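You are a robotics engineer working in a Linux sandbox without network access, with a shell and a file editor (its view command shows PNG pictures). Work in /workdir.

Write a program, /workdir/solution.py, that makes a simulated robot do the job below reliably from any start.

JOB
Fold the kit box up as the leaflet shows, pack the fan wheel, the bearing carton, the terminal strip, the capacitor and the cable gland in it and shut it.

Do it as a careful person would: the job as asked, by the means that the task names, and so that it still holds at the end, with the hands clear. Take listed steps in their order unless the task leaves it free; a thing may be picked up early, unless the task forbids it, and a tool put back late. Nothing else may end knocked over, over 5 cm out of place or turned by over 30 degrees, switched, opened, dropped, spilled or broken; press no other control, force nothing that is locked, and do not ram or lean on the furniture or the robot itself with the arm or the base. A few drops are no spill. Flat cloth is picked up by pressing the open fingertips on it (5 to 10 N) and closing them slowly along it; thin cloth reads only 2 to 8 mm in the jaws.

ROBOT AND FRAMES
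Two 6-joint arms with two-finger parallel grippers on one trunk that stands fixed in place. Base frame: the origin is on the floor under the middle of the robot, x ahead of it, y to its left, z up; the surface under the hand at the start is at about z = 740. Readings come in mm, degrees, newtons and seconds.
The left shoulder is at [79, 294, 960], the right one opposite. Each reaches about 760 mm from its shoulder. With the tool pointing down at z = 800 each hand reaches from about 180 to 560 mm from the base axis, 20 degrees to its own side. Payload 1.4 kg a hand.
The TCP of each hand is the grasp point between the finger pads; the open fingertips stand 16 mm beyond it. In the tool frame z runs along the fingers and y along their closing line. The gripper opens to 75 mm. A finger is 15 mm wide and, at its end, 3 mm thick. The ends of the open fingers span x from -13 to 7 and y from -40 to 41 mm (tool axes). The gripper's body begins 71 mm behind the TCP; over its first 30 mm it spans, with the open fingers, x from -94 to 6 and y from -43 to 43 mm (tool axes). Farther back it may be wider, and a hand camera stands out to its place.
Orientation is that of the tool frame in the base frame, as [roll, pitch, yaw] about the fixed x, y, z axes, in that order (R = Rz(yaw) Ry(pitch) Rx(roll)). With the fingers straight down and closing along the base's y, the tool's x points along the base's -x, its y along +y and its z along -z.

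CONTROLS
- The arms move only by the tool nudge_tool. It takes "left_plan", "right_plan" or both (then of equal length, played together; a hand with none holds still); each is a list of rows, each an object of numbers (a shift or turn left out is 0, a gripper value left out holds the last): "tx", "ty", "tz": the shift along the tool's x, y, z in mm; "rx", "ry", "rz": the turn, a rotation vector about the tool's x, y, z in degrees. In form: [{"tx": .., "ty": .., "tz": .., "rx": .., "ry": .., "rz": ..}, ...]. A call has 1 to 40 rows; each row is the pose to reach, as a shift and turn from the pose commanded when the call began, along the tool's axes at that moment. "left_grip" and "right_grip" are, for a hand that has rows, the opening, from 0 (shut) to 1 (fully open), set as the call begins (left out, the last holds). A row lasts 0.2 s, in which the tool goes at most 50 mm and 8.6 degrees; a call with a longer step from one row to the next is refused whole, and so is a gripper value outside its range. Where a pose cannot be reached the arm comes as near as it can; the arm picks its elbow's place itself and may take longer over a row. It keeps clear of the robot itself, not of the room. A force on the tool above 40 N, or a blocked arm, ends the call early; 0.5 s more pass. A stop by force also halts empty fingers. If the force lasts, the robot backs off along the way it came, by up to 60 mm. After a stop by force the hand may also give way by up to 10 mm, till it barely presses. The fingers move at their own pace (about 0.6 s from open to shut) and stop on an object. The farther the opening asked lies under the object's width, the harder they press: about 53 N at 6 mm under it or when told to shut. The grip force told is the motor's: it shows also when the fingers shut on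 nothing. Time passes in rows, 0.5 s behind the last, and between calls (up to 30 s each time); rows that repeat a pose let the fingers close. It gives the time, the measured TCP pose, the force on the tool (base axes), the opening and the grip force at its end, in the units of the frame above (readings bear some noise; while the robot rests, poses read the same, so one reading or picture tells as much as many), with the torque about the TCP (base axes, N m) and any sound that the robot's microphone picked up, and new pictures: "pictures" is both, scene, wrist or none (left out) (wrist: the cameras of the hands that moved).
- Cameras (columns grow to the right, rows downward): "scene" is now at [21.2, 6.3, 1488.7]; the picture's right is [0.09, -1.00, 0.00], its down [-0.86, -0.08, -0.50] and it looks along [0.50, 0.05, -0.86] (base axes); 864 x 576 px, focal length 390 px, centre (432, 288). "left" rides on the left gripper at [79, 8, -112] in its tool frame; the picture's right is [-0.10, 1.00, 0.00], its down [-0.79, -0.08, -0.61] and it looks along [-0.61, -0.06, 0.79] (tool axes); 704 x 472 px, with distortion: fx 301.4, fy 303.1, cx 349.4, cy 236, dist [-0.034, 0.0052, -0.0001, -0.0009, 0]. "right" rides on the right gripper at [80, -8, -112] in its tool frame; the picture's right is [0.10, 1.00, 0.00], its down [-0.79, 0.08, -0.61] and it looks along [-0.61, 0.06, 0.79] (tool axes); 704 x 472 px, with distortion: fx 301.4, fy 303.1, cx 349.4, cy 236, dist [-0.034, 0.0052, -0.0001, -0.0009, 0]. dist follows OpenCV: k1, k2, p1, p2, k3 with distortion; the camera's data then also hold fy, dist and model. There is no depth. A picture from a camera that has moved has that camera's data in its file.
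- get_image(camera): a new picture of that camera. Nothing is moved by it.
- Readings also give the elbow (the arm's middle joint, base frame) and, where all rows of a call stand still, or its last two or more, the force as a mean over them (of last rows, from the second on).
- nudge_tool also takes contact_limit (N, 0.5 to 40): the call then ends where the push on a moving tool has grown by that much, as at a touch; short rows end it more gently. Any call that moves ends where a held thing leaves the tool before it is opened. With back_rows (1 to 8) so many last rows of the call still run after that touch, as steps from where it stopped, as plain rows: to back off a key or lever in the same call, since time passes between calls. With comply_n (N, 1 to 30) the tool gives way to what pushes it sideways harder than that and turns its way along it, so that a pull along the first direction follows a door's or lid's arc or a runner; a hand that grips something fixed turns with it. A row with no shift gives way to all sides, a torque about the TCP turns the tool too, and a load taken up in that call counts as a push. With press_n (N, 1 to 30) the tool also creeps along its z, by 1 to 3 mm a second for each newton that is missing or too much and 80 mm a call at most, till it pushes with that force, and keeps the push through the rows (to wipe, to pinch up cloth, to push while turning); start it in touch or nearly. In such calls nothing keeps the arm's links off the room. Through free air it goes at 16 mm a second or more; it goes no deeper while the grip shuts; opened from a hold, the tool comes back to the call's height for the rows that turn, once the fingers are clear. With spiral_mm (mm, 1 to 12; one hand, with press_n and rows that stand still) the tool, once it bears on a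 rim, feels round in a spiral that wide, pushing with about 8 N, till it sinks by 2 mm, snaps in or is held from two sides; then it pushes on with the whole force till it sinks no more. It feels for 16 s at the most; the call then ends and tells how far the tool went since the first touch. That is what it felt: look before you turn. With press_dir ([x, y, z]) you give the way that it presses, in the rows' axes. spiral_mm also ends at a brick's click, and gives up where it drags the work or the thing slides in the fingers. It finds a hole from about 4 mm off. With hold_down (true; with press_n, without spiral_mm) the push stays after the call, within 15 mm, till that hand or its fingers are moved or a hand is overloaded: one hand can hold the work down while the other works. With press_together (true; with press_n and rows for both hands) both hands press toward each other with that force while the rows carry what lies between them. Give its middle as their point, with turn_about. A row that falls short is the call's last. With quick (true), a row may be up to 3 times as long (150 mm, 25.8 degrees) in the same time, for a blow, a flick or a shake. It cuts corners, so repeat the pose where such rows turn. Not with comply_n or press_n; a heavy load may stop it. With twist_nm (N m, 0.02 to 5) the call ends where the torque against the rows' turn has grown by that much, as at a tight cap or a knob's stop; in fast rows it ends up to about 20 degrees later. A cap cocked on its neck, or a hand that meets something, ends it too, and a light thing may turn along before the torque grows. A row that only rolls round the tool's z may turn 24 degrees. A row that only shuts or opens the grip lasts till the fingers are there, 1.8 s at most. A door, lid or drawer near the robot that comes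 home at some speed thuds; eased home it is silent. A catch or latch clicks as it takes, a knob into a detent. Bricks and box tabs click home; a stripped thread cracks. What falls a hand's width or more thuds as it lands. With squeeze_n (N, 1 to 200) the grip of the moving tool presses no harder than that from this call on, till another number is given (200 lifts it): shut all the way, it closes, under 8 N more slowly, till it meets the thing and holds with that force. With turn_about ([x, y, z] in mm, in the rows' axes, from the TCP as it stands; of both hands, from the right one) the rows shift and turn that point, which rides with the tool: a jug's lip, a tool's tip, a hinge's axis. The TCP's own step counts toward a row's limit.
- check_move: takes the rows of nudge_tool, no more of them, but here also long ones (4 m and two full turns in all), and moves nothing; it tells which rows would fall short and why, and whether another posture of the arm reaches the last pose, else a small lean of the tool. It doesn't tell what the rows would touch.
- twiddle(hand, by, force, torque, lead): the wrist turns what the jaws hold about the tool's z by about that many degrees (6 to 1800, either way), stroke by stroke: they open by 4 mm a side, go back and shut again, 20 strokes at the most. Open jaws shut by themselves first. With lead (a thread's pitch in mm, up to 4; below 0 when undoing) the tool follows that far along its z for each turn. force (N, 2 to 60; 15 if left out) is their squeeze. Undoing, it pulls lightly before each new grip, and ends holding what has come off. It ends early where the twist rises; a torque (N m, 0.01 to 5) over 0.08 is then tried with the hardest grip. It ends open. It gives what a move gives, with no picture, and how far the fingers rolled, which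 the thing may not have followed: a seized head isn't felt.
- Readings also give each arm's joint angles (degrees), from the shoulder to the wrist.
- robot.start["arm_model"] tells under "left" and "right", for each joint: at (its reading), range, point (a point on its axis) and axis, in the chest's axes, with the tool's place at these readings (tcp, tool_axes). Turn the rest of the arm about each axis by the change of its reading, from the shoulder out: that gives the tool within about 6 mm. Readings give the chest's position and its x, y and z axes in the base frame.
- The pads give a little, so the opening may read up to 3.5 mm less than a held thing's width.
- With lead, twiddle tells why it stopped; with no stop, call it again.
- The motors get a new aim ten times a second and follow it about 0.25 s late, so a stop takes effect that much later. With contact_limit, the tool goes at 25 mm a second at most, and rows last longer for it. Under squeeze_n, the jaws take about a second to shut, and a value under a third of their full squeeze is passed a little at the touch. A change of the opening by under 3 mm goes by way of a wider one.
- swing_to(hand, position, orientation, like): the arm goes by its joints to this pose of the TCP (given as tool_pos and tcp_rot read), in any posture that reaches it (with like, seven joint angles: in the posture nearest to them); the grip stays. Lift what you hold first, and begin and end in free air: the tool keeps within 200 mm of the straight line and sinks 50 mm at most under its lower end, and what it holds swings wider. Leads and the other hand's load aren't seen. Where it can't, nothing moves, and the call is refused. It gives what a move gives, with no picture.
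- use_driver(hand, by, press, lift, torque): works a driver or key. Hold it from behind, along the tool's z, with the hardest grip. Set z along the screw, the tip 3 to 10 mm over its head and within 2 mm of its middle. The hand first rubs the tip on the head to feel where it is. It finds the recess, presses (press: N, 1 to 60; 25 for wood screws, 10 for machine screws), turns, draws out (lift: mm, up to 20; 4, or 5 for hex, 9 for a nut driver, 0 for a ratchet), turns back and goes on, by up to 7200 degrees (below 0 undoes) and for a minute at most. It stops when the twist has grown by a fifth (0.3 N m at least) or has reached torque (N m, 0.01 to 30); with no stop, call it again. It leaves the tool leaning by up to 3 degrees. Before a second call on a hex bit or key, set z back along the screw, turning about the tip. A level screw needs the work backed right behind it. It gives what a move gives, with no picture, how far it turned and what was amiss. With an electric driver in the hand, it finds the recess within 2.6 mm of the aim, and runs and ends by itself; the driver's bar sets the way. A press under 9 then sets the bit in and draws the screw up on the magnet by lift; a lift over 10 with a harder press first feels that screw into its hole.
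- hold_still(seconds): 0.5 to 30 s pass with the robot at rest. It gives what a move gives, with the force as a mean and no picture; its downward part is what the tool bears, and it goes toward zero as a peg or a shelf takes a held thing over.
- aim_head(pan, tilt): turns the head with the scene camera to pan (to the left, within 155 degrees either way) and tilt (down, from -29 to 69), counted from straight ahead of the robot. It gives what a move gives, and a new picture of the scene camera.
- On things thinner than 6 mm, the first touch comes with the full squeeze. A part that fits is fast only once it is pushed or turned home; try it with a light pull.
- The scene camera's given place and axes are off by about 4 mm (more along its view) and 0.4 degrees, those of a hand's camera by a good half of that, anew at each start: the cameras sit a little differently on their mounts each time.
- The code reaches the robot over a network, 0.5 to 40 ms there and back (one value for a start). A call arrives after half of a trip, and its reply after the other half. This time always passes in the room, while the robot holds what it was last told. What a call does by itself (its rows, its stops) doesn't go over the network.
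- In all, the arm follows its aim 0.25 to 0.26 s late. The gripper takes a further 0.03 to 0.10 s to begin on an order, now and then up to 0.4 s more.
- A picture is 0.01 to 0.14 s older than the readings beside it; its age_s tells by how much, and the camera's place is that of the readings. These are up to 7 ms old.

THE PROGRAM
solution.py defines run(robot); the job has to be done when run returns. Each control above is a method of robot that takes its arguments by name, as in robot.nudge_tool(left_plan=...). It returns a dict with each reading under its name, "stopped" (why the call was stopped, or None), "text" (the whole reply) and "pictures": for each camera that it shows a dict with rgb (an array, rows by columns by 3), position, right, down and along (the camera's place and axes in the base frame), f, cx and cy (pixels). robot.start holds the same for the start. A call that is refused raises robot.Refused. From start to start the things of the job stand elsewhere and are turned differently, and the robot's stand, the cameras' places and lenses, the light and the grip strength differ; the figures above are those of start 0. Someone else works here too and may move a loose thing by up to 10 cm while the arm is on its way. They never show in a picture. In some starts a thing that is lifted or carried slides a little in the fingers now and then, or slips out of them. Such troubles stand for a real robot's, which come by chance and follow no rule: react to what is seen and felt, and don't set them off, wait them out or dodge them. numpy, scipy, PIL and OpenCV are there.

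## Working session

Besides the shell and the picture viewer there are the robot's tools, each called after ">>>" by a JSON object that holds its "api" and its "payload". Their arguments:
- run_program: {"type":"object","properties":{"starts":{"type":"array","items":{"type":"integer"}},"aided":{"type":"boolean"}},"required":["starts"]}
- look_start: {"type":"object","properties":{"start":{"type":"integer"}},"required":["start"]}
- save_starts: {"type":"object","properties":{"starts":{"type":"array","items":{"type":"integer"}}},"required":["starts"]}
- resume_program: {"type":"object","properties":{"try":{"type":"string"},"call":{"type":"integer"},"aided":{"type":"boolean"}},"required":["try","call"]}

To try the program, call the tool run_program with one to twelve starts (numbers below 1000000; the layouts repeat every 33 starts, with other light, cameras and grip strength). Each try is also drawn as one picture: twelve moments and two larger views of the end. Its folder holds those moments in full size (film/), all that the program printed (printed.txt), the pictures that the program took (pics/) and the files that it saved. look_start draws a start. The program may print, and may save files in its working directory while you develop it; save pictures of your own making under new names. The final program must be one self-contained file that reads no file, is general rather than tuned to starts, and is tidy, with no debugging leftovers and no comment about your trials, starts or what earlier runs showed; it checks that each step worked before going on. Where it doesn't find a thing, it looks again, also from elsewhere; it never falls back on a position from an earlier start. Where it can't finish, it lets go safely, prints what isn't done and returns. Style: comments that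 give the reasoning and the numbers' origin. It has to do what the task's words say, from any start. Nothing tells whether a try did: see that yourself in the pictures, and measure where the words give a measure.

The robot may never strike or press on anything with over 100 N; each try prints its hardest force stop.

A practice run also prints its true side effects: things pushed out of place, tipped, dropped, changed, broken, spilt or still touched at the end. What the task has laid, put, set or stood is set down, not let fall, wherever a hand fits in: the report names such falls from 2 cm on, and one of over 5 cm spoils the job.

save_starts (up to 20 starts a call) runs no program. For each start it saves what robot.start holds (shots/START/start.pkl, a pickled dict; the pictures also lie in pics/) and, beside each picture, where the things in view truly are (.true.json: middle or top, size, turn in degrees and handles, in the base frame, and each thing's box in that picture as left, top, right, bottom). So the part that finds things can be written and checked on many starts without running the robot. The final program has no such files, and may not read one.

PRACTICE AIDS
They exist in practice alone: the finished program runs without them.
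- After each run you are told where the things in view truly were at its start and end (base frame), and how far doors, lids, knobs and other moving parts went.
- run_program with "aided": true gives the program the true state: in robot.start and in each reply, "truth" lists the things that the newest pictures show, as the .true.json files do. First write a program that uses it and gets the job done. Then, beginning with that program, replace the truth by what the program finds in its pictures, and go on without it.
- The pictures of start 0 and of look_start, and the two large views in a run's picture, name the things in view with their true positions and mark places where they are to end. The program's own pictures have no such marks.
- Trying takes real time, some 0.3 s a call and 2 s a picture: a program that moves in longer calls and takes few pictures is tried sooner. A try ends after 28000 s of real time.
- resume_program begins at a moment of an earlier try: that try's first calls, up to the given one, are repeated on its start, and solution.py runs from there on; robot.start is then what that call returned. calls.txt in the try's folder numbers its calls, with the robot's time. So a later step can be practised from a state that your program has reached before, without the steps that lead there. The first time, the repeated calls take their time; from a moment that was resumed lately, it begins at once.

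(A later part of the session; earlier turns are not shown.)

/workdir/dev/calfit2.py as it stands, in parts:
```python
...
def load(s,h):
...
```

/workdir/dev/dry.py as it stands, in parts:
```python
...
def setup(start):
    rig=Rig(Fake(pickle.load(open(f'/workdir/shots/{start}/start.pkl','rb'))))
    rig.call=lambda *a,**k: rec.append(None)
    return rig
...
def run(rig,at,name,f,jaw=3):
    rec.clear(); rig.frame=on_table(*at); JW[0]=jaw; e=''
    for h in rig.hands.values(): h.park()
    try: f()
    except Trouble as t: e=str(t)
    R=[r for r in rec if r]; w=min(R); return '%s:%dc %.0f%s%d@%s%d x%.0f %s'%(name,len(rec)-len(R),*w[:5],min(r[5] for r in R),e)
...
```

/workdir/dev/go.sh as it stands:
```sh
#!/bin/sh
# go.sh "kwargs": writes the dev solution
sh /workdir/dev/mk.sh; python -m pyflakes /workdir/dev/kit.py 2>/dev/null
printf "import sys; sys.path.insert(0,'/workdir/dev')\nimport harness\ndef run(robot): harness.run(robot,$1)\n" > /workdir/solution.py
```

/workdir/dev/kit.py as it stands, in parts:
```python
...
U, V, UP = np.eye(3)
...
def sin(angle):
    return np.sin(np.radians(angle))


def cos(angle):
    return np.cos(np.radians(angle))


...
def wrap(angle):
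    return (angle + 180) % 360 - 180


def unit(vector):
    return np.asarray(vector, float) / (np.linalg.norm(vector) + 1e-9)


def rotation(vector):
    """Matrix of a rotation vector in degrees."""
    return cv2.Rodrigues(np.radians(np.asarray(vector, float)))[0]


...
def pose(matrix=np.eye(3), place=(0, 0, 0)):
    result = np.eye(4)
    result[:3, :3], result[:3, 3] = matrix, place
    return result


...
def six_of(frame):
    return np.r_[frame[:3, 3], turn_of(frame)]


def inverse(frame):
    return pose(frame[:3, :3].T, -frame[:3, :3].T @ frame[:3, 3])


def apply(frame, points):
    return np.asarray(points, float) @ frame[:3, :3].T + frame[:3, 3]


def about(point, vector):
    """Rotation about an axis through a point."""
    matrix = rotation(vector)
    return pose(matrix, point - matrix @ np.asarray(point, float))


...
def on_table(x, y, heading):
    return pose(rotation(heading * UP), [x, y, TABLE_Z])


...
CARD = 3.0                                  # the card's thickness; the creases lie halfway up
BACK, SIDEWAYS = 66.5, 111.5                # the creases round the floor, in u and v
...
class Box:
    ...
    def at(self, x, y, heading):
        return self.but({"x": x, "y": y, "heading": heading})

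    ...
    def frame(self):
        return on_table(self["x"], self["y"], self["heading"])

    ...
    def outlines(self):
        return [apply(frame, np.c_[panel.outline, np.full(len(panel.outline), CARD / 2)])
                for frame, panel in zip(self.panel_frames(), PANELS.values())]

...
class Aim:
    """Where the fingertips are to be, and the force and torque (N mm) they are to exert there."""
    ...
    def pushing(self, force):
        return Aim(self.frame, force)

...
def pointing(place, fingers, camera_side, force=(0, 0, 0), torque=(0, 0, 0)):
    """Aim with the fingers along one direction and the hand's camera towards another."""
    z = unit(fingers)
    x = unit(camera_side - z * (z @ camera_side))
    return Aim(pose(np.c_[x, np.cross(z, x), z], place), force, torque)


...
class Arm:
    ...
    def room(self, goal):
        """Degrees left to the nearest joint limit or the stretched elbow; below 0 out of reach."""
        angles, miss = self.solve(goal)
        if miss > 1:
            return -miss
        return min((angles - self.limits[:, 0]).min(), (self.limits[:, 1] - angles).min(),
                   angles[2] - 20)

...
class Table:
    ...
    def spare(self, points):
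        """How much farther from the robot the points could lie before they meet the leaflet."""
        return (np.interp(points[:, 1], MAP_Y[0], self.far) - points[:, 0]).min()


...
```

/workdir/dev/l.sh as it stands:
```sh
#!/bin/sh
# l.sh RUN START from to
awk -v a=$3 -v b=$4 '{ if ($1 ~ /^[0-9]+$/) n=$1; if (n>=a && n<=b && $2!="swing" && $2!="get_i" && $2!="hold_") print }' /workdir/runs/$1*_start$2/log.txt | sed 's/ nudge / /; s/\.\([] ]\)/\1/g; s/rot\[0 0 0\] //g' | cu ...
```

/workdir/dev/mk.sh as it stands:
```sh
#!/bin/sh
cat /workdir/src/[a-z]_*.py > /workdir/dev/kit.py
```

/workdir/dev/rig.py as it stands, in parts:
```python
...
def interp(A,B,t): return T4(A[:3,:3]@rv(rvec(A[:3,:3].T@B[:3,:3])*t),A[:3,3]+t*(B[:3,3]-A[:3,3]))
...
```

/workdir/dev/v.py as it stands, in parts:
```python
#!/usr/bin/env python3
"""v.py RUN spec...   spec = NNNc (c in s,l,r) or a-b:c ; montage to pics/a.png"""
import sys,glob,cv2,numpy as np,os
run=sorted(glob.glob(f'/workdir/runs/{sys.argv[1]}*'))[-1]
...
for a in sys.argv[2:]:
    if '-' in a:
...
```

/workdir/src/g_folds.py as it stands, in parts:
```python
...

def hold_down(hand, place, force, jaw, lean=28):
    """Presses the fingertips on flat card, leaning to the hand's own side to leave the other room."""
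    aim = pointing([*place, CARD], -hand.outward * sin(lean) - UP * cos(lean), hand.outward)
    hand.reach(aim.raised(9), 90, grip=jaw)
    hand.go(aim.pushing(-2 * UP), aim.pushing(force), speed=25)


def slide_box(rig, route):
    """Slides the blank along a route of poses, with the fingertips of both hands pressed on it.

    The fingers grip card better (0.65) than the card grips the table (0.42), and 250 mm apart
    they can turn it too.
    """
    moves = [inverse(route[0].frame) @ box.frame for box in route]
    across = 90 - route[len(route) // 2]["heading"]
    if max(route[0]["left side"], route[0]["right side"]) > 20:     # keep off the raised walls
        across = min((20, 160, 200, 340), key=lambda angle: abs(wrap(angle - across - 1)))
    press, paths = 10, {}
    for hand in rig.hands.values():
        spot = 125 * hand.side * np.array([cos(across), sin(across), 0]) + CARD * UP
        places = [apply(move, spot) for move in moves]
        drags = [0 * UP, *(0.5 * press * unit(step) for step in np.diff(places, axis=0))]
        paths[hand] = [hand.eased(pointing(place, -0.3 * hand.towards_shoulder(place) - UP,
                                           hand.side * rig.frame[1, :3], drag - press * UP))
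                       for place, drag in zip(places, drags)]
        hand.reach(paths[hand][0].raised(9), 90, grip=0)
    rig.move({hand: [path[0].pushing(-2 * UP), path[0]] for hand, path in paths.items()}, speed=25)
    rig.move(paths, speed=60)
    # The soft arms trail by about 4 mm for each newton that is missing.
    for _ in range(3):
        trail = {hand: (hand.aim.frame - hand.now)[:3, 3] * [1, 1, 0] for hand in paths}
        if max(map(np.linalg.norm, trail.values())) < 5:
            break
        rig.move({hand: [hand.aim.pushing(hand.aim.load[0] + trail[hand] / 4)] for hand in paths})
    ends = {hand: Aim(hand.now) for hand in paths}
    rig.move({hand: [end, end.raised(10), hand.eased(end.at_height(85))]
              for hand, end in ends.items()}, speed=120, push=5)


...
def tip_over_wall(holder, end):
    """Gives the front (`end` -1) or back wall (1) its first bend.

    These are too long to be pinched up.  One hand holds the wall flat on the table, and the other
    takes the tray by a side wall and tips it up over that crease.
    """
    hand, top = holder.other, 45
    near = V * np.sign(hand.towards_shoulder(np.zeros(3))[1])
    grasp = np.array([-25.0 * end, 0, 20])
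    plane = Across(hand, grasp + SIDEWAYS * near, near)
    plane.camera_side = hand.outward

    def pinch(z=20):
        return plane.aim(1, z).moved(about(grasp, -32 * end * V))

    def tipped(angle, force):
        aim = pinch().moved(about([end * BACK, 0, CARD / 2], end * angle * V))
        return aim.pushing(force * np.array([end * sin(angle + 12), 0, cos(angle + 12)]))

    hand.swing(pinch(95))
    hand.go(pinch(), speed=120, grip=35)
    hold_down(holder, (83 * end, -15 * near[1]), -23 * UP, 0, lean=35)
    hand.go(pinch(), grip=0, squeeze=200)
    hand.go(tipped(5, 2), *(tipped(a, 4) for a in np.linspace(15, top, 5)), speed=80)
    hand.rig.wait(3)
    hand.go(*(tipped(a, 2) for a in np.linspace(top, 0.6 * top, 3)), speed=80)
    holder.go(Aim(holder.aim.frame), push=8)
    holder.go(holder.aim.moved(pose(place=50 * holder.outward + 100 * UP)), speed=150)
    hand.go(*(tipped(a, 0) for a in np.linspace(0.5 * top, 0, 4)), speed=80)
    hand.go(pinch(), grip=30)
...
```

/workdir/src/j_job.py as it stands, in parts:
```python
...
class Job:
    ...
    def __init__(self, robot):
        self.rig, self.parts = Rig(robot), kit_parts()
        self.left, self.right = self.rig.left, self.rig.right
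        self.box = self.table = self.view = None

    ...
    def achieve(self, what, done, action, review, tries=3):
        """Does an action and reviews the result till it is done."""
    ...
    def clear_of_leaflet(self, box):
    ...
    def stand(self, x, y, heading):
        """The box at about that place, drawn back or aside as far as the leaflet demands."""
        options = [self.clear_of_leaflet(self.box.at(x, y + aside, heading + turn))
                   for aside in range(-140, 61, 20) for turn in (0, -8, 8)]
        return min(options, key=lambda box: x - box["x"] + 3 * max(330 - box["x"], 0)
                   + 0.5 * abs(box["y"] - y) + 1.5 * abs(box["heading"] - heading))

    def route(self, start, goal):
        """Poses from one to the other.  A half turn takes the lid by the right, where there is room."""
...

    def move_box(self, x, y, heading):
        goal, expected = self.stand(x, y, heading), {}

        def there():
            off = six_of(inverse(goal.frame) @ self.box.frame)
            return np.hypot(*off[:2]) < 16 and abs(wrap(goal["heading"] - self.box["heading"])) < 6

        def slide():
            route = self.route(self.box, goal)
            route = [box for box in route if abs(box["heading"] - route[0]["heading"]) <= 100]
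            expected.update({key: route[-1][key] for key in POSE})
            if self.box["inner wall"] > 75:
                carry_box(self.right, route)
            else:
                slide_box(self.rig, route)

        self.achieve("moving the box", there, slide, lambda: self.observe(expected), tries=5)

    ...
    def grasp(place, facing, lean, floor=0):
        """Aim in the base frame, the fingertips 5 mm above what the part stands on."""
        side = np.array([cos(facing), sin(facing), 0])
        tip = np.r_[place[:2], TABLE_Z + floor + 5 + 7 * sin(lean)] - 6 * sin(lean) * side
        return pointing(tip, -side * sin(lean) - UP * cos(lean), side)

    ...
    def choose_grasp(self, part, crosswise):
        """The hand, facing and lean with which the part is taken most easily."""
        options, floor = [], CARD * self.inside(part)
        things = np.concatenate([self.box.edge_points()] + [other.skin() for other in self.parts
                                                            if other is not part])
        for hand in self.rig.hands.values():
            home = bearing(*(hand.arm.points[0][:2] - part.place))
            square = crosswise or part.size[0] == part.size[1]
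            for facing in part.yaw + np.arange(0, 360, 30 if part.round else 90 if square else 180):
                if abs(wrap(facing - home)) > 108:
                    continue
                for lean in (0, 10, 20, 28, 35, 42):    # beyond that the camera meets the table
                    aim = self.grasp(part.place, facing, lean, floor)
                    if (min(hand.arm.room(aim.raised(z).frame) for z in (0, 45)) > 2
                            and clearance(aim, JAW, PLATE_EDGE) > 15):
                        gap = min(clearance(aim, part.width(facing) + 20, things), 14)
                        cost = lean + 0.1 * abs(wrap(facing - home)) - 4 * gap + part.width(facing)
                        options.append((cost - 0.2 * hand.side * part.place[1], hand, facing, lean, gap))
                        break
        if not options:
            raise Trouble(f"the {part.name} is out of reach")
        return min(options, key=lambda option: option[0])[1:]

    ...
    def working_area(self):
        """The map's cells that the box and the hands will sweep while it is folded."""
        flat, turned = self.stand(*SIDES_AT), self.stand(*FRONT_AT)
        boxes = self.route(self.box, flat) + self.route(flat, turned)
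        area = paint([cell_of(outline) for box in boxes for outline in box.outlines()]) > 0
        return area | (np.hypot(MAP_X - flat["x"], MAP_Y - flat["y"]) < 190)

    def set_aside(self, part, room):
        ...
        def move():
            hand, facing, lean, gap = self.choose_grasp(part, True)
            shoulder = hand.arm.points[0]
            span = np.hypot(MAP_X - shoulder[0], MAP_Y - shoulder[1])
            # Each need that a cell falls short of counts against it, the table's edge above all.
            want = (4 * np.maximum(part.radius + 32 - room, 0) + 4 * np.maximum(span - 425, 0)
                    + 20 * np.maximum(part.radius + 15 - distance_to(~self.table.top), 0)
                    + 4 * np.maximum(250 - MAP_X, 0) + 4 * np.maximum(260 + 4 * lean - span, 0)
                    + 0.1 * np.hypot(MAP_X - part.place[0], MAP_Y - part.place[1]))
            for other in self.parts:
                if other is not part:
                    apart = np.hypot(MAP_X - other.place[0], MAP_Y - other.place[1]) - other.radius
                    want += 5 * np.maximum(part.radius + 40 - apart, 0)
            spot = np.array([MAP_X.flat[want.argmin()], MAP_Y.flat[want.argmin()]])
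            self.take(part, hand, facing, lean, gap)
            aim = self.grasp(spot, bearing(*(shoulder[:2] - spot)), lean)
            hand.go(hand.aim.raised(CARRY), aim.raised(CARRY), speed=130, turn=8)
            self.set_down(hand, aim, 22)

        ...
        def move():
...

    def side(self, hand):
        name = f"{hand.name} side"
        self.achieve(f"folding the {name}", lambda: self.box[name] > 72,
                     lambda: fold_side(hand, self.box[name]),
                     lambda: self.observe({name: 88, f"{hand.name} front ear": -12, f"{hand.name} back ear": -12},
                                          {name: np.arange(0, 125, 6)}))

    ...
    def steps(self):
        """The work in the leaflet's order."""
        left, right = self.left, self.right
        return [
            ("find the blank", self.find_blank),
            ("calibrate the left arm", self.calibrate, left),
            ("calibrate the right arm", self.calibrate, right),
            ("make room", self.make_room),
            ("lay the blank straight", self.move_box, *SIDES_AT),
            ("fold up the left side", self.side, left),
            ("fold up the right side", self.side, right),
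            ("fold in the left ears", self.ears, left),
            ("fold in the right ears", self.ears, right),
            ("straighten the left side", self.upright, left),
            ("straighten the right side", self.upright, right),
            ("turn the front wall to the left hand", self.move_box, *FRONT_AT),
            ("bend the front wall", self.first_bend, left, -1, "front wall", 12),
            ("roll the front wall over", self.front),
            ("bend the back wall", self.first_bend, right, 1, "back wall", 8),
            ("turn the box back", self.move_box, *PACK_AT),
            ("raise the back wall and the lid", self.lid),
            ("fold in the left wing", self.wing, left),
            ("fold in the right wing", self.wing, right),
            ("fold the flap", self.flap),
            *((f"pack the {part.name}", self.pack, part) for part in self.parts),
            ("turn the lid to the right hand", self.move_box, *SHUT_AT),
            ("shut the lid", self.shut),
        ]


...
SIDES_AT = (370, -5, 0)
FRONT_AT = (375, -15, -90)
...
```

```bash
cd /workdir; sed -i 's/cut -c1-${5:-170}/sed "s,the force on the tool passed.*,40N,; s,approached as far as the arm can,," | cut -c1-${5:-170}/' dev/l.sh; sh dev/l.sh 081 2 184 262 215 | grep -v let_go; python dev/v.py 081 246-256s
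```

```text
== 184 turn the front wall to the left hand
186 slide_box:1088 |l aim[-117 43 12] got[-116.3 41.1 13.7] F[0 1 0] jaw0.0
188 slide_box:1088 |r aim[117 -43 12] got[114.6 -41.6 15.2] F[2 0 0] jaw0.2
189 slide_box:1089 |l aim[-117 43 3] got[-121.9 44.6 3.2] rot[0 1 0] F[1 0 -12] jaw0.0 |r aim[117 -43 3] got[110.3 -43.7 2.3] rot[0 1 0] F[1 0 -11] jaw0.2
190 slide_box:1090 |l aim[34 109 3] got[-104.2 62 6 ] rot[-5 3 -1] F[0 0 0] jaw0.0 |r aim[-44 -128 3] got[106.4 -62.7 9.1] rot[0 -2 0] F[1 1 -1] jaw0.2 STOP stopped in row 6 (left hand): 40N
  OBS (380,-10,-10) ls=85 lfe=82 lbe=91 rs=83 rfe=81 rbe=93 ag0.96  ERR x+5 y+10 h+1
203 slide_box:1088 |l aim[-117 43 12] got[-117.2 42.1 13.3] F[-1 0 -1] jaw0.0
205 slide_box:1088 |r aim[117 -43 12] got[116.2 -39.1 15.7] F[1 0 -1] jaw0.0
206 slide_box:1089 |l aim[-117 43 3] got[-122.3 44.3 3.1] rot[0 1 0] F[2 0 -12] jaw0.0 |r aim[117 -43 3] got[111.2 -43.9 1.6] rot[0 1 0] F[1 -1 -9] jaw0.0
207 slide_box:1090 |l aim[16 117 3] got[-104.2 58.3 6.7] rot[-6 2 -1] F[1 1 0] jaw0.0 |r aim[-25 -130 3] got[111.3 -59 13.2] rot[0 -3 0] F[1 1 -1] jaw0.0 STOP stopped in row 6 (left hand): 40N
  OBS (381,-13,-19) ls=85 lfe=82 lbe=91 rs=82 rfe=80 rbe=94 ag0.95  ERR x+5 y+10 h+0 rbe+4
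220 slide_box:1088 |l aim[-117 43 12] got[-117.5 42.6 14.7] F[1 0 -1] jaw0.0
222 slide_box:1088 |r aim[117 -43 12] got[119 -41.1 16 ] F[1 -1 -1] jaw0.0
223 slide_box:1089 |l aim[-117 43 3] got[-123.9 44.5 2.9] rot[0 1 0] F[0 1 -11] jaw0.0 |r aim[117 -43 3] got[113.1 -45.8 2 ] rot[0 1 0] F[2 1 -10] jaw0.0
224 slide_box:1090 |l aim[-3 121 3] got[-6.6 116.4 2.2] rot[-1 1 0] F[4 1 -12] jaw0.0 |r aim[-8 -129 3] got[-9.1 -125 2.1] F[-4 -2 -8] jaw0.0
225 slide_box:1096 |l aim[-3 121 3] got[6.7 118.8 2.6] rot[-1 -2 0] F[5 0 -7] jaw0.0 |r aim[-8 -129 3] got[-11.3 -127.7 1.4] rot[0 1 0] F[-4 -3 -8] jaw0.0
226 slide_box:1096 |l aim[-3 121 3] got[6.3 118.2 2.6] rot[-1 -1 0] F[2 1 -5] jaw0.0 |r aim[-8 -129 3] got[-10.1 -126.5 2.2] F[-2 -2 -9] jaw0.0
227 slide_box:1096 |l aim[-3 121 3] got[5 118.4 2.2] rot[-1 -1 0] F[-1 3 -6] jaw0.0 |r aim[-8 -129 3] got[-9.8 -127.3 2.1] F[-3 -4 -7] jaw0.0
228 slide_box:1098 |l aim[5 118 85] got[3.7 119.4 81.2] F[1 0 1] jaw0.0 |r aim[-10 -127 85] got[-8.9 -130.9 82.3] rot[-1 0 0] F[-1 -1 2] jaw0.0
  OBS (374,-27,-74) ls=86 lfe=84 lbe=89 rs=77 rfe=84 rbe=93 ag0.96  ERR x+5 y+10 h-0
233 slide_box:1088 |l aim[-117 43 12] got[-116.6 41.5 14.6] rot[0 -1 0] F[0 0 0] jaw0.0
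235 slide_box:1088 |r aim[117 -43 12] got[116.6 -42.4 15.4] F[-1 0 -1] jaw0.0
236 slide_box:1089 |l aim[-117 43 3] got[-120.5 36.5 1.6] rot[-1 0 0] F[-1 2 -10] jaw0.0 |r aim[117 -43 3] got[116.8 -49.5 2.1] rot[-1 0 0] F[0 1 -12] jaw0.0
237 slide_box:1090 |l aim[-113 77 3] got[-122.4 73.6 2 ] rot[-1 2 1] F[2 5 -10] jaw0.0 |r aim[90 -69 3] got[89.3 -68.7 2.3] F[-5 -4 -10] jaw0.0
238 slide_box:1096 |l aim[-113 77 3] got[-102 87 2.8] rot[2 -2 0] F[3 3 -4] jaw0.0 |r aim[90 -69 3] got[89.4 -69.3 2.2] F[-3 -3 -10] jaw0.0
239 slide_box:1096 |l aim[-113 77 3] got[-103 85.7 2.2] rot[2 -2 0] F[-1 1 -5] jaw0.0 |r aim[90 -69 3] got[88.2 -70.8 2.3] rot[0 0 1] F[-2 -3 -9] jaw0.0
240 slide_box:1096 |l aim[-113 77 3] got[-104.8 83.6 1.4] rot[1 -2 0] F[-3 -1 -5] jaw0.0 |r aim[90 -69 3] got[88.1 -70.4 2.4] rot[0 0 1] F[-3 -3 -10] jaw0.0
241 slide_box:1098 |l aim[-105 84 85] got[-107.1 81.7 81.9] F[-1 0 1] jaw0.0 |r aim[88 -70 85] got[90.6 -71.9 81.8] F[0 1 0] jaw0.0
  OBS (379,-14,-87) ls=86 lfe=85 lbe=90 rs=78 rfe=86 rbe=91 ag0.93  ERR x+5 y+10 h+0
   took 60 calls 136s cpu 6s
== 244 bend the front wall
246 tip_over_wall:1229 |r aim[25 -112 20] got[25.4 -114.3 18.6] F[0 1 0] jaw34.9 x=374 y=-24 h=-87 rbe=90 rs=82 rfe=86 lbe=89
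248 hold_down:1066 |l aim[-83 15 12] got[-84.3 14.8 14.3] F[1 0 -1] jaw0.0 x=374 y=-24 h=-87 rbe=90 rs=82 lfe=85 rfe=86 ls=82
249 hold_down:1067 |l aim[-83 15 3] got[-89.5 5.8 0.3] rot[-2 2 0] F[-1 -1 -23] jaw0.0 x=374 y=-24 h=-87 rbe=90 rs=82 lfe=85 rfe=86 ls=82
250 tip_over_wall:1231 |r aim[25 -112 20] got[25.3 -112.4 18.2] F[-1 1 0] jaw1.8 x=373 y=-24 h=-87 rs=90 rbe=90 lfe=85 rfe=86 ls=82
251 tip_over_wall:1232 |r aim[-15 -112 79] got[-0.7 -112.9 67 ] rot[0 12 1] F[-3 3 5] jaw1.7 x=373 y=-13 h=-87 fw=33 rs=90 rbe=90 lfe=85 rfe=85 ls=82 right hand out of reach, : row 9 (row 9: the arm would meet the o
  OBS (344,43,-80) fw=8 ls=85 lfe=86 lbe=89 rs=83 rfe=87 rbe=91 ag0.93  ERR x+5 y+10 h+1
```

```bash
cd /workdir; grep -n "def " dev/s2.py dev/s3.py dev/s4.py dev/s5.py | cut -c1-150; grep -n -A22 "def tip" dev/s3.py dev/s4.py dev/s5.py | cut -d- -f3- | cut -c1-220 | tail -50; grep "^251" runs/081_start2/log.txt | cut -c200-400
```

```text
dev/s2.py:4:def ang(g,n): return g.T['kit box '+n]['now']
dev/s2.py:6:    def __init__(s,g,h,p,e,lam=None):
dev/s2.py:10:    def y(s,rho): return s.e*cosd(rho)+UP*sind(rho)
dev/s2.py:11:    def R(s,rho):
dev/s2.py:13:    def W(s,d,z,rho,G,N=0,share=1,fe=0):
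dev/s2.py:16:    def C(s,d,z,rho,fe=0,fz=0,M=0,G=0):
dev/s2.py:19:    def A(s,th,r,rho=None,fe=0,fz=0,M=0,G=0,w=0):
dev/s2.py:21:    def state(s):
dev/s2.py:25:    def show(s,tag):
dev/s2.py:28:    def go(s,*pts,grip=None,tag=None,**k):
dev/s2.py:34:def pinch_up(K,L,top=19,S=22,N=25,t=2):
dev/s2.py:45:def side(g,h):
dev/s2.py:58:def ear(g,h,e,t=5):
dev/s2.py:61:    def P(a,f=0,z=14,r=33):
dev/s2.py:67:    def go(*pts,**k): fmove(g,**{h:list(pts)},**k)
dev/s2.py:71:def upright(g,h,t=2):
dev/s2.py:75:def slide(g,h,x,y,th,u=0,v=0,N=14):
dev/s2.py:80:def drag(g,h,x,y,th):
dev/s2.py:83:def chain(b,a,s,w=0):
dev/s2.py:85:def lift_front(g,h='right'):
dev/s3.py:2:def about(p,w): 
dev/s3.py:4:def tip_tray(g,e,h='left',top=45,t0=10,t=3):
dev/s3.py:14:def front(g,h='right',V=25):
dev/s3.py:19:    def Q(T,r=33,f=9,b=88):
dev/s4.py:3:def tip_back(g,h='left',top=42,t=3,goal=(375,0,0)):
dev/s4.py:14:def hold_tray(g,o,v=62,u=-22,G=12):
dev/s4.py:16:def away(g,h): g.swing(h,tip([-20,SG[h]*230,120],FB(SG[h])))
dev/s4.py:17:def F(x,fn,fh): return fn*lidf(0,x)[2]+fh*lidf(0,x)[1]
dev/s4.py:18:def go(g,h,Ts,tag=None,grip=None,**k):
dev/s4.py:23:def lidnow(g): b=ang(g,'back wall'); return b,b+ang(g,'lid')
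dev/s4.py:24:def grip_wing(g,h,gam,th0,S):
dev/s4.py:27:def raise_lid(g,h='right'):
dev/s4.py:31:def twist(g,h,top=152,t=8,gam=48):
dev/s4.py:38:def flapfold(g,h='right',top=108,t=8,gam=50,v=45):
dev/s5.py:2:def lidest(g,b0,l0):
dev/s5.py:6:    def res(x):
dev/s5.py:15:def move_box(g,h,x,y,th):
dev/s5.py:18:def grip_wing(g,h,gam,th0,S=200,back=55,s=82):
dev/s5.py:21:def raise_lid(g,h='right',gam=80):
dev/s5.py:26:def twist(g,h,top=150,t=8,gam=38):
dev/s5.py:33:def flapfold(g,h='right',top=108,t=8):
dev/s5.py:35:    def P(b,l,th,back=0):
dev/s5.py:44:def turn(g,x=350,y=-10):
dev/s5.py:48:def two(g,A,a,B,b,tag,**k):
dev/s5.py:50:def close(g,G=60):
dev/s5.py:59:def tuck(g,G=60):
dev/s5.py:68:def tuck(g,G=60,Ga=34):
dev/s5.py:79:def tuck(g,G=60,Ga=50):
dev/s5.py:83:    def Aw(psi,lean,s,f=0,fz=0):
dev/s3.py:4:def tip_tray(g,e,h='left',top=45,t0=10,t=3):
    """hold the front (e=-1) or back (e=1) wall down and tip the tray over it"""
    sg=SG[h]; o=OTHER[h]; K=Hinge(g,h,(-e*25,sg*111.5),(0,sg)); R=FB(-sg,25)
    P=lambda z: about([-e*25,0,20],[0,-e*t0,0])@K.C(2,z,0)[0]
    g.swing(h,P(85)); g.swing(o,tip([e*82,-sg*30,90],R)); fhold(g,o,e*82,-sg*30,R,F=(0,0,-22),grip=0)
    K.go((P(20),Z),grip=35,speed=120); K.go((P(20),Z),grip=0)
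    A=lambda a,f: (about([e*66.5,0,1.5],[0,e*a,0])@P(20),f*np.array([e*sind(a+12),0,cosd(a+12)]))
    K.go(A(5,2),A(15,3.5),*[A(a,3.5) for a in np.linspace(25,top,4)],speed=80,tag='tipped'); g.wait(t)
    K.go(*[A(a,2) for a in np.linspace(top,top*.6,3)],speed=80); rise(g,o,100)
    K.go(*[A(a,0) for a in np.linspace(top*.5,0,4)],speed=80); K.go(A(0,0),grip=30); K.go((P(90),Z),speed=150); g.look('down')
def front(g,h='right',V=25):
    sg=SG[h]; o=OTHER[h]; K=Hinge(g,h,(-66.5,sg*V),(-1,0),22); G=48
    g.swing(h,K.C(108,90,0)[0]); g.swing(o,tip([36,-sg*35,90],FB(-sg,27))); fhold(g,o,36,-sg*35,FB(-sg,27),F=(-2,0,-23),grip=.15)
    K.go(K.C(108,22,-12),speed=150,grip=0)
    K.go(K.C(92,24,-12,-2),K.C(82,40,-12,-5,2),K.C(63,62,-8,-5,1),K.C(37,79,0,-4.5,0),speed=40,tag='60')
    def Q(T,r=33,f=9,b=88):
        dd,z=chain(b,b+T,r,1.5); a=b+T+min(0,(60-T)*.3)
        return K.C(dd+3*max(0,cosd(T)),z,0,-f*sind(a),f*cosd(a),G=-G)
    K.go(K.C(13,81,0,-4.5,-1,G=-G),Q(15,f=5),Q(25,f=8),grip=G,tag='25')
    K.go(Q(45),Q(65),Q(90),Q(110),Q(128,36),tag='128')
    K.go(K.C(-27,18,0,4,-8,G=-G),K.C(-25,11,0,6,-8,G=-G),tag='low')
    K.go(K.C(-4,11,0,0,-2),grip=0,speed=60,tag='shut',pics='both'); g.wait(1); K.show('w')
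    K.go(K.C(-4,12,0),grip=35,tag='open'); rise(g,o); g.swing(o,tip([0,-sg*170,110],FB(-sg))); K.go(K.C(-3.5,75,0),speed=120); g.look('front')

dev/s4.py:3:def tip_back(g,h='left',top=42,t=3,goal=(375,0,0)):
    sg=SG[h]; o=OTHER[h]; K=Hinge(g,h,(0,sg*111.5),(0,sg)); R=FB(-sg,27)
    P=lambda z,t=20: about([-10,0,20],[0,-t,0])@shifted(K.C(2,z,0)[0],[-10,0,0])
    g.swing(h,P(85)); K.go((P(20),Z),grip=35,speed=120); K.go((P(20),Z),grip=0)
    T=np.linalg.inv(g.B)@T4(rv([0,0,goal[2]]),[*goal[:2],740])@P(21); K.go((T,Z),speed=80); g.look('moved')
    g.swing(o,tip([84,-sg*20,90],R)); fhold(g,o,84,-sg*20,R,F=(0,0,-24),grip=0); fshow(g,'holder',o)
    A=lambda a,f: (about([66.5,0,1.5],[0,a,0])@P(20,20+a*.1),f*np.array([sind(a+12),0,cosd(a+12)]))
    K.go(A(5,2),A(15,4),*[A(a,4.5) for a in np.linspace(25,top,4)],speed=80,tag='tipped'); g.wait(t)
    K.go(*[A(a,2) for a in np.linspace(top,top*.6,3)],speed=80); rise(g,o,100)
    K.go(*[A(a,0) for a in np.linspace(top*.5,0,4)],speed=80)
    K.go(A(0,0),grip=30,squeeze_n=200); K.go((P(90),Z),speed=150); g.look('down')
def hold_tray(g,o,v=62,u=-22,G=12):
    sg=SG[o]; R=FB(sg,28); g.swing(o,tip([u,sg*v,90],R)); fhold(g,o,u,sg*v,R,F=(0,0,-25),grip=G/75)
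def away(g,h): g.swing(h,tip([-20,SG[h]*230,120],FB(SG[h])))
def F(x,fn,fh): return fn*lidf(0,x)[2]+fh*lidf(0,x)[1]
def go(g,h,Ts,tag=None,grip=None,**k):
    if grip is not None: k[h+'_grip']=grip/75
    if tag: k.setdefault('pics','scene')
    fmove(g,**{h:[T if isinstance(T,tuple) else (T,Z) for T in Ts]},**k)
    if tag: fshow(g,tag,h)
def lidnow(g): b=ang(g,'back wall'); return b,b+ang(g,'lid')
def grip_wing(g,h,gam,th0,S):
    sg=SG[h]; b,l=lidnow(g); L,hh,n=lidf(b,l); tilt=about(L+sg*127*np.array([0,1,0])+82*hh,sg*th0*hh); W0=lambda back: tilt@wing(sg,b,l,0,gam,s=82,back=back)
 as the arm can: row 9 (row 9: the arm would meet the other arm; short by 8.0 mm and 4.0 degrees)
```

View /workdir/pics/a.png

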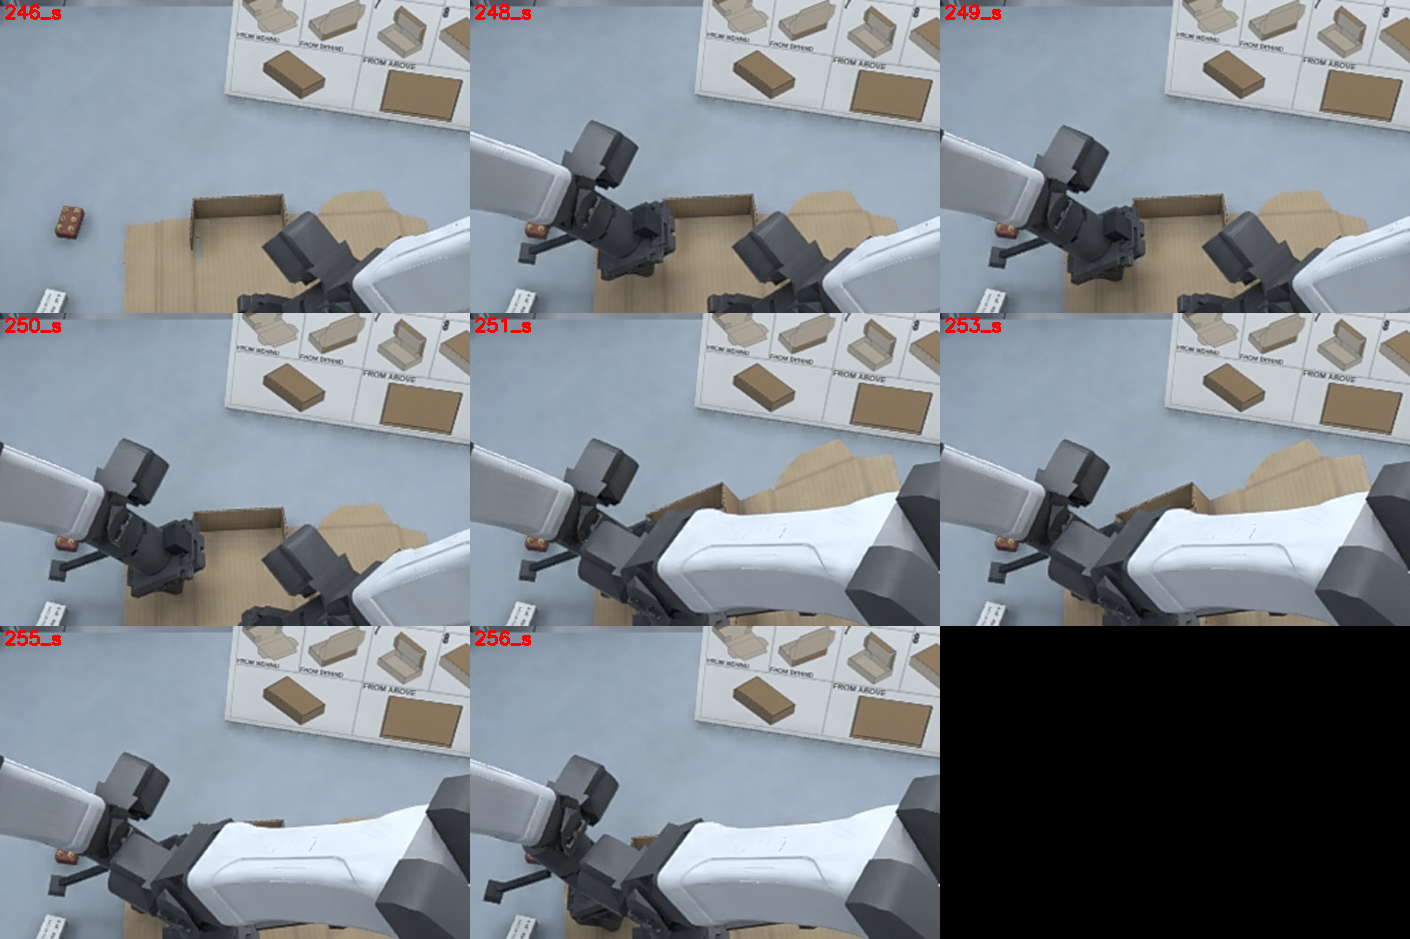

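```bash
cd /workdir; W=700 C=2 CROP=250,110,400 python dev/v.py 080_start22 130-135s; cp pics/a.png pics/b.png; python - <<'E'
import sys,pickle; sys.path.insert(0,'dev'); from kit import *
i,j=pickle.load(open('runs/080_start22/job135.pkl','rb'))
print([(y,round(float(np.interp(y,MAP_Y[0],j.table.far)))) for y in range(-300,301,50)], j.table.spare(np.concatenate(j.box.outlines())))
E
```

```text
[(-300, 898), (-250, 856), (-200, 654), (-150, 634), (-100, 634), (-50, 592), (0, 586), (50, 570), (100, 554), (150, 548), (200, 614), (250, 792), (300, 898)] 4.275325954339678
```

View /workdir/pics/b.png

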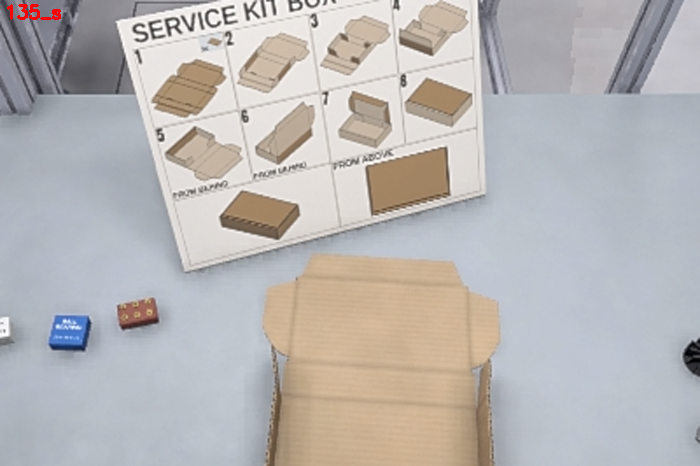

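```bash
cd /workdir; python - <<'E'
p='src/g_folds.py'; s=open(p).read()
s=s.replace('''def hold_down(hand, place, force, jaw, lean=28):
    """Presses the fingertips on flat card, leaning to the hand's own side to leave the other room."""
    aim = pointing([*place, CARD], -hand.outward * sin(lean) - UP * cos(lean), hand.outward)''','''def hold_down(hand, place, force, jaw, lean=28, twist=0):
    """Presses the fingertips on flat card, leaning to the hand's own side to leave the other room.

    With a `twist` the hand's body is turned that far away from the robot.
    """
    aim = pointing([*place, CARD], -hand.outward * sin(lean) - UP * cos(lean), hand.outward)
    aim = Aim(aim.frame @ pose(rotation(-twist * hand.side * UP)))''')
s=s.replace("hold_down(holder, (83 * end, -15 * near[1]), -23 * UP, 0, lean=35)","hold_down(holder, (85 * end, -12 * near[1]), -23 * UP, 0, lean=39, twist=50)")
s=s.replace("about(grasp, -32 * end * V)","about(grasp, -37 * end * V)").replace("holder.other, 45","holder.other, 44")
a=s.index('    moves = [inverse(route[0]'); b=s.index('        places = [apply(move, spot)')
s=s[:a]+'''    # The card slips a little under the fingers, and so turns by an eighth less than they do.
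    moves = [inverse(route[0].frame) @ box.frame @ pose(rotation((box["heading"] - route[0]["heading"]) / 8 * UP))
             for box in route]
    across = 90 - route[len(route) // 2]["heading"]
    spot = 125 * np.array([cos(across), sin(across)])
    spots = [spot, -spot]
    if max(route[0]["left side"], route[0]["right side"]) > 20:     # keep off the walls and ears
        spots = [(-91, 15), (140, -20)][::1 if spot[0] < 20 else -1]
    press, paths = 10, {}
    for hand, spot in zip(rig.hands.values(), spots):
'''+s[b:]
s=s.replace("apply(move, spot) for move","apply(move, [*spot, CARD]) for move").replace("(0.5 * press * unit(step)","(0.55 * press * unit(step)")
a=s.index('    for _ in range(3):\n        trail'); b=s.index('    ends = {hand: Aim(hand.now)')
s=s[:a]+'''    trail = {hand: (hand.aim.frame - hand.now)[:3, 3] * [1, 1, 0] for hand in paths}
    if max(map(np.linalg.norm, trail.values())) > 11:
        rig.move({hand: [hand.aim.pushing(hand.aim.load[0] + trail[hand] / 5)] for hand in paths})
'''+s[b:]
open(p,'w').write(s)
p='src/j_job.py'; s=open(p).read()
s=s.replace('''for aside in range(-140, 61, 20) for turn in (0, -8, 8)]
        return min(options, key=lambda box: x - box["x"] + 3 * max(330 - box["x"], 0)
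                   + 0.5 * abs(box["y"] - y) + 1.5 * abs(box["heading"] - heading))''','''for aside in (0, -25, 25, -50) for turn in (0, -8, 8)]
        return min(options, key=lambda box: x - box["x"] + 0.3 * abs(box["y"] - y)
                   + 0.8 * abs(box["heading"] - heading))

    def ear_stand(self, hand, box):
        """The box, or a better stand if the hand would meet the robot's body at its front ear."""
        def root(box):
            return apply(box.frame, [-BACK, hand.side * SIDEWAYS, 0])[0]

        others = [self.clear_of_leaflet(box.at(SIDES_AT[0], y * hand.side, -7 * hand.side))
                  for y in (-70, 0, 70, 130)]
        return box if root(box) > 250 else max(others, key=root)''')
s=s.replace('''    def move_box(self, x, y, heading):
        goal, expected = self.stand(x, y, heading), {}

        def there():
            off = six_of(inverse(goal.frame) @ self.box.frame)
            return np.hypot(*off[:2]) < 16 and abs(wrap(goal["heading"] - self.box["heading"])) < 6
''','''    def place_box(self, x, y, heading):
        self.station = self.stand(x, y, heading)
        self.move_box()

    def move_box(self, slack=1):
        """Brings the box to its station, if it is farther off than the hands' reach allows for."""
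        goal, expected = self.station, {}

        def there():
            off = abs(six_of(inverse(goal.frame) @ self.box.frame))
            return np.hypot(*off[:2]) < 17 * slack and off[5] < 7 * slack
''')
s=s.replace('self.move_box, *','self.place_box, *')
s=s.replace("self.box = self.table = self.view = None","self.box = self.station = self.table = self.view = None")
s=s.replace('''        boxes = self.route(self.box, flat) + self.route(flat, turned)
''','''        boxes = self.route(self.box, flat)
        for hand in self.rig.hands.values():
            boxes += self.route(self.ear_stand(hand, flat), turned)
''')
s=s.replace('''    def side(self, hand):''','''    def fold(self, what, done, action, review, tries=3):
        """As `achieve`, but a box that has been pushed off its station is first brought back."""
        def attempt():
            self.move_box(slack=2)
            action()

        self.achieve(what, done, attempt, review, tries)

    def side(self, hand):''')
a=s.index('    def side(self, hand):'); s=s[:a]+s[a:].replace('self.achieve(','self.fold(')
s=s.replace('''        self.fold(f"folding the {hand.name} ears"''','''        self.station = self.ear_stand(hand, self.box)
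        self.move_box()
        self.fold(f"folding the {hand.name} ears"''')
open(p,'w').write(s)
E
sh dev/mk.sh; cat > /tmp/d.py <<'E'
import sys; sys.path.insert(0,'/workdir/dev')
from dry import *
rig=setup(2); l,r=rig.left,rig.right
for h,e in ((l,-1),(r,1)):
    rig.frame=on_table(*FRONT_AT); hold_down(h,(85*e,12),-23*UP,0,39,50); print(h.goal.frame[:3,0].round(2)*100, run(rig,FRONT_AT,'tip',lambda:tip_over_wall(h,e)))
E
python /tmp/d.py; python dev/full.py 080 22 29 | cut -c1-150
```

```text
[-77.  50. -40.] tip:16c 27r3@tip_over_wall1237 x220 
[-77. -50. -40.] tip:16c 22l3@tip_over_wall1237 x220 
packing the capacitor: the capacitor is out of reach; looking again
packing the capacitor: the capacitor is out of reach; looking again
packing the capacitor: the capacitor is out of reach; looking again
packing the capacitor: the capacitor is out of reach; looking again
packing the capacitor: the capacitor is out of reach; looking again
22 [297, -55, 0]
make room the capacitor is out of reach
  fold in the left ears: 3l5@fold_ear1199 x129 
  fold in the right ears: 3r5@fold_ear1199 x150 
  turn the front wall to the left hand: 36r2@slide_box1097 x160 
pack the capacitor packing the capacitor did not work
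29 [370, -5, 0]
```

```bash
cd /workdir; python - <<'E'
p='src/j_job.py'; s=open(p).read()
s=s.replace("y * hand.side, -7 * hand.side))\n                  for y in (-70, 0, 70, 130)]","y * hand.side, -10 * hand.side))\n                  for y in (-80, 0, 70, 135)]")
s=s.replace("for lean in (0, 10, 20, 28, 35, 42):    # beyond that the camera meets the table","for lean in (0, 10, 20, 28, 35, 42, -15):   # beyond 42 the camera meets the table")
s=s.replace("PLATE_EDGE) > 15","PLATE_EDGE) > 11").replace("cost = lean + 0.1","cost = abs(lean) + 0.1")
s=s.replace("+ 5 + 7 * sin(lean)]","+ 5 + 7 * sin(abs(lean))]").replace("np.maximum(span - 425, 0)","np.maximum(span - 425 - 4 * min(lean, 0), 0)")
open(p,'w').write(s)
E
sh dev/mk.sh; python dev/full.py 080 22 | cut -c1-150; sh dev/go.sh "film=('bend the','roll the','raise the','wing','the flap','shut the')"
```

```text
22 [297, -55, 0]
  make room: 32l3@take1675 x227 setting the capacitor aside did not work
  fold in the left ears: 3l5@fold_ear1200 x148 
  fold in the right ears: 3r5@fold_ear1200 x153 
  turn the front wall to the left hand: 36r2@slide_box1097 x159 
```

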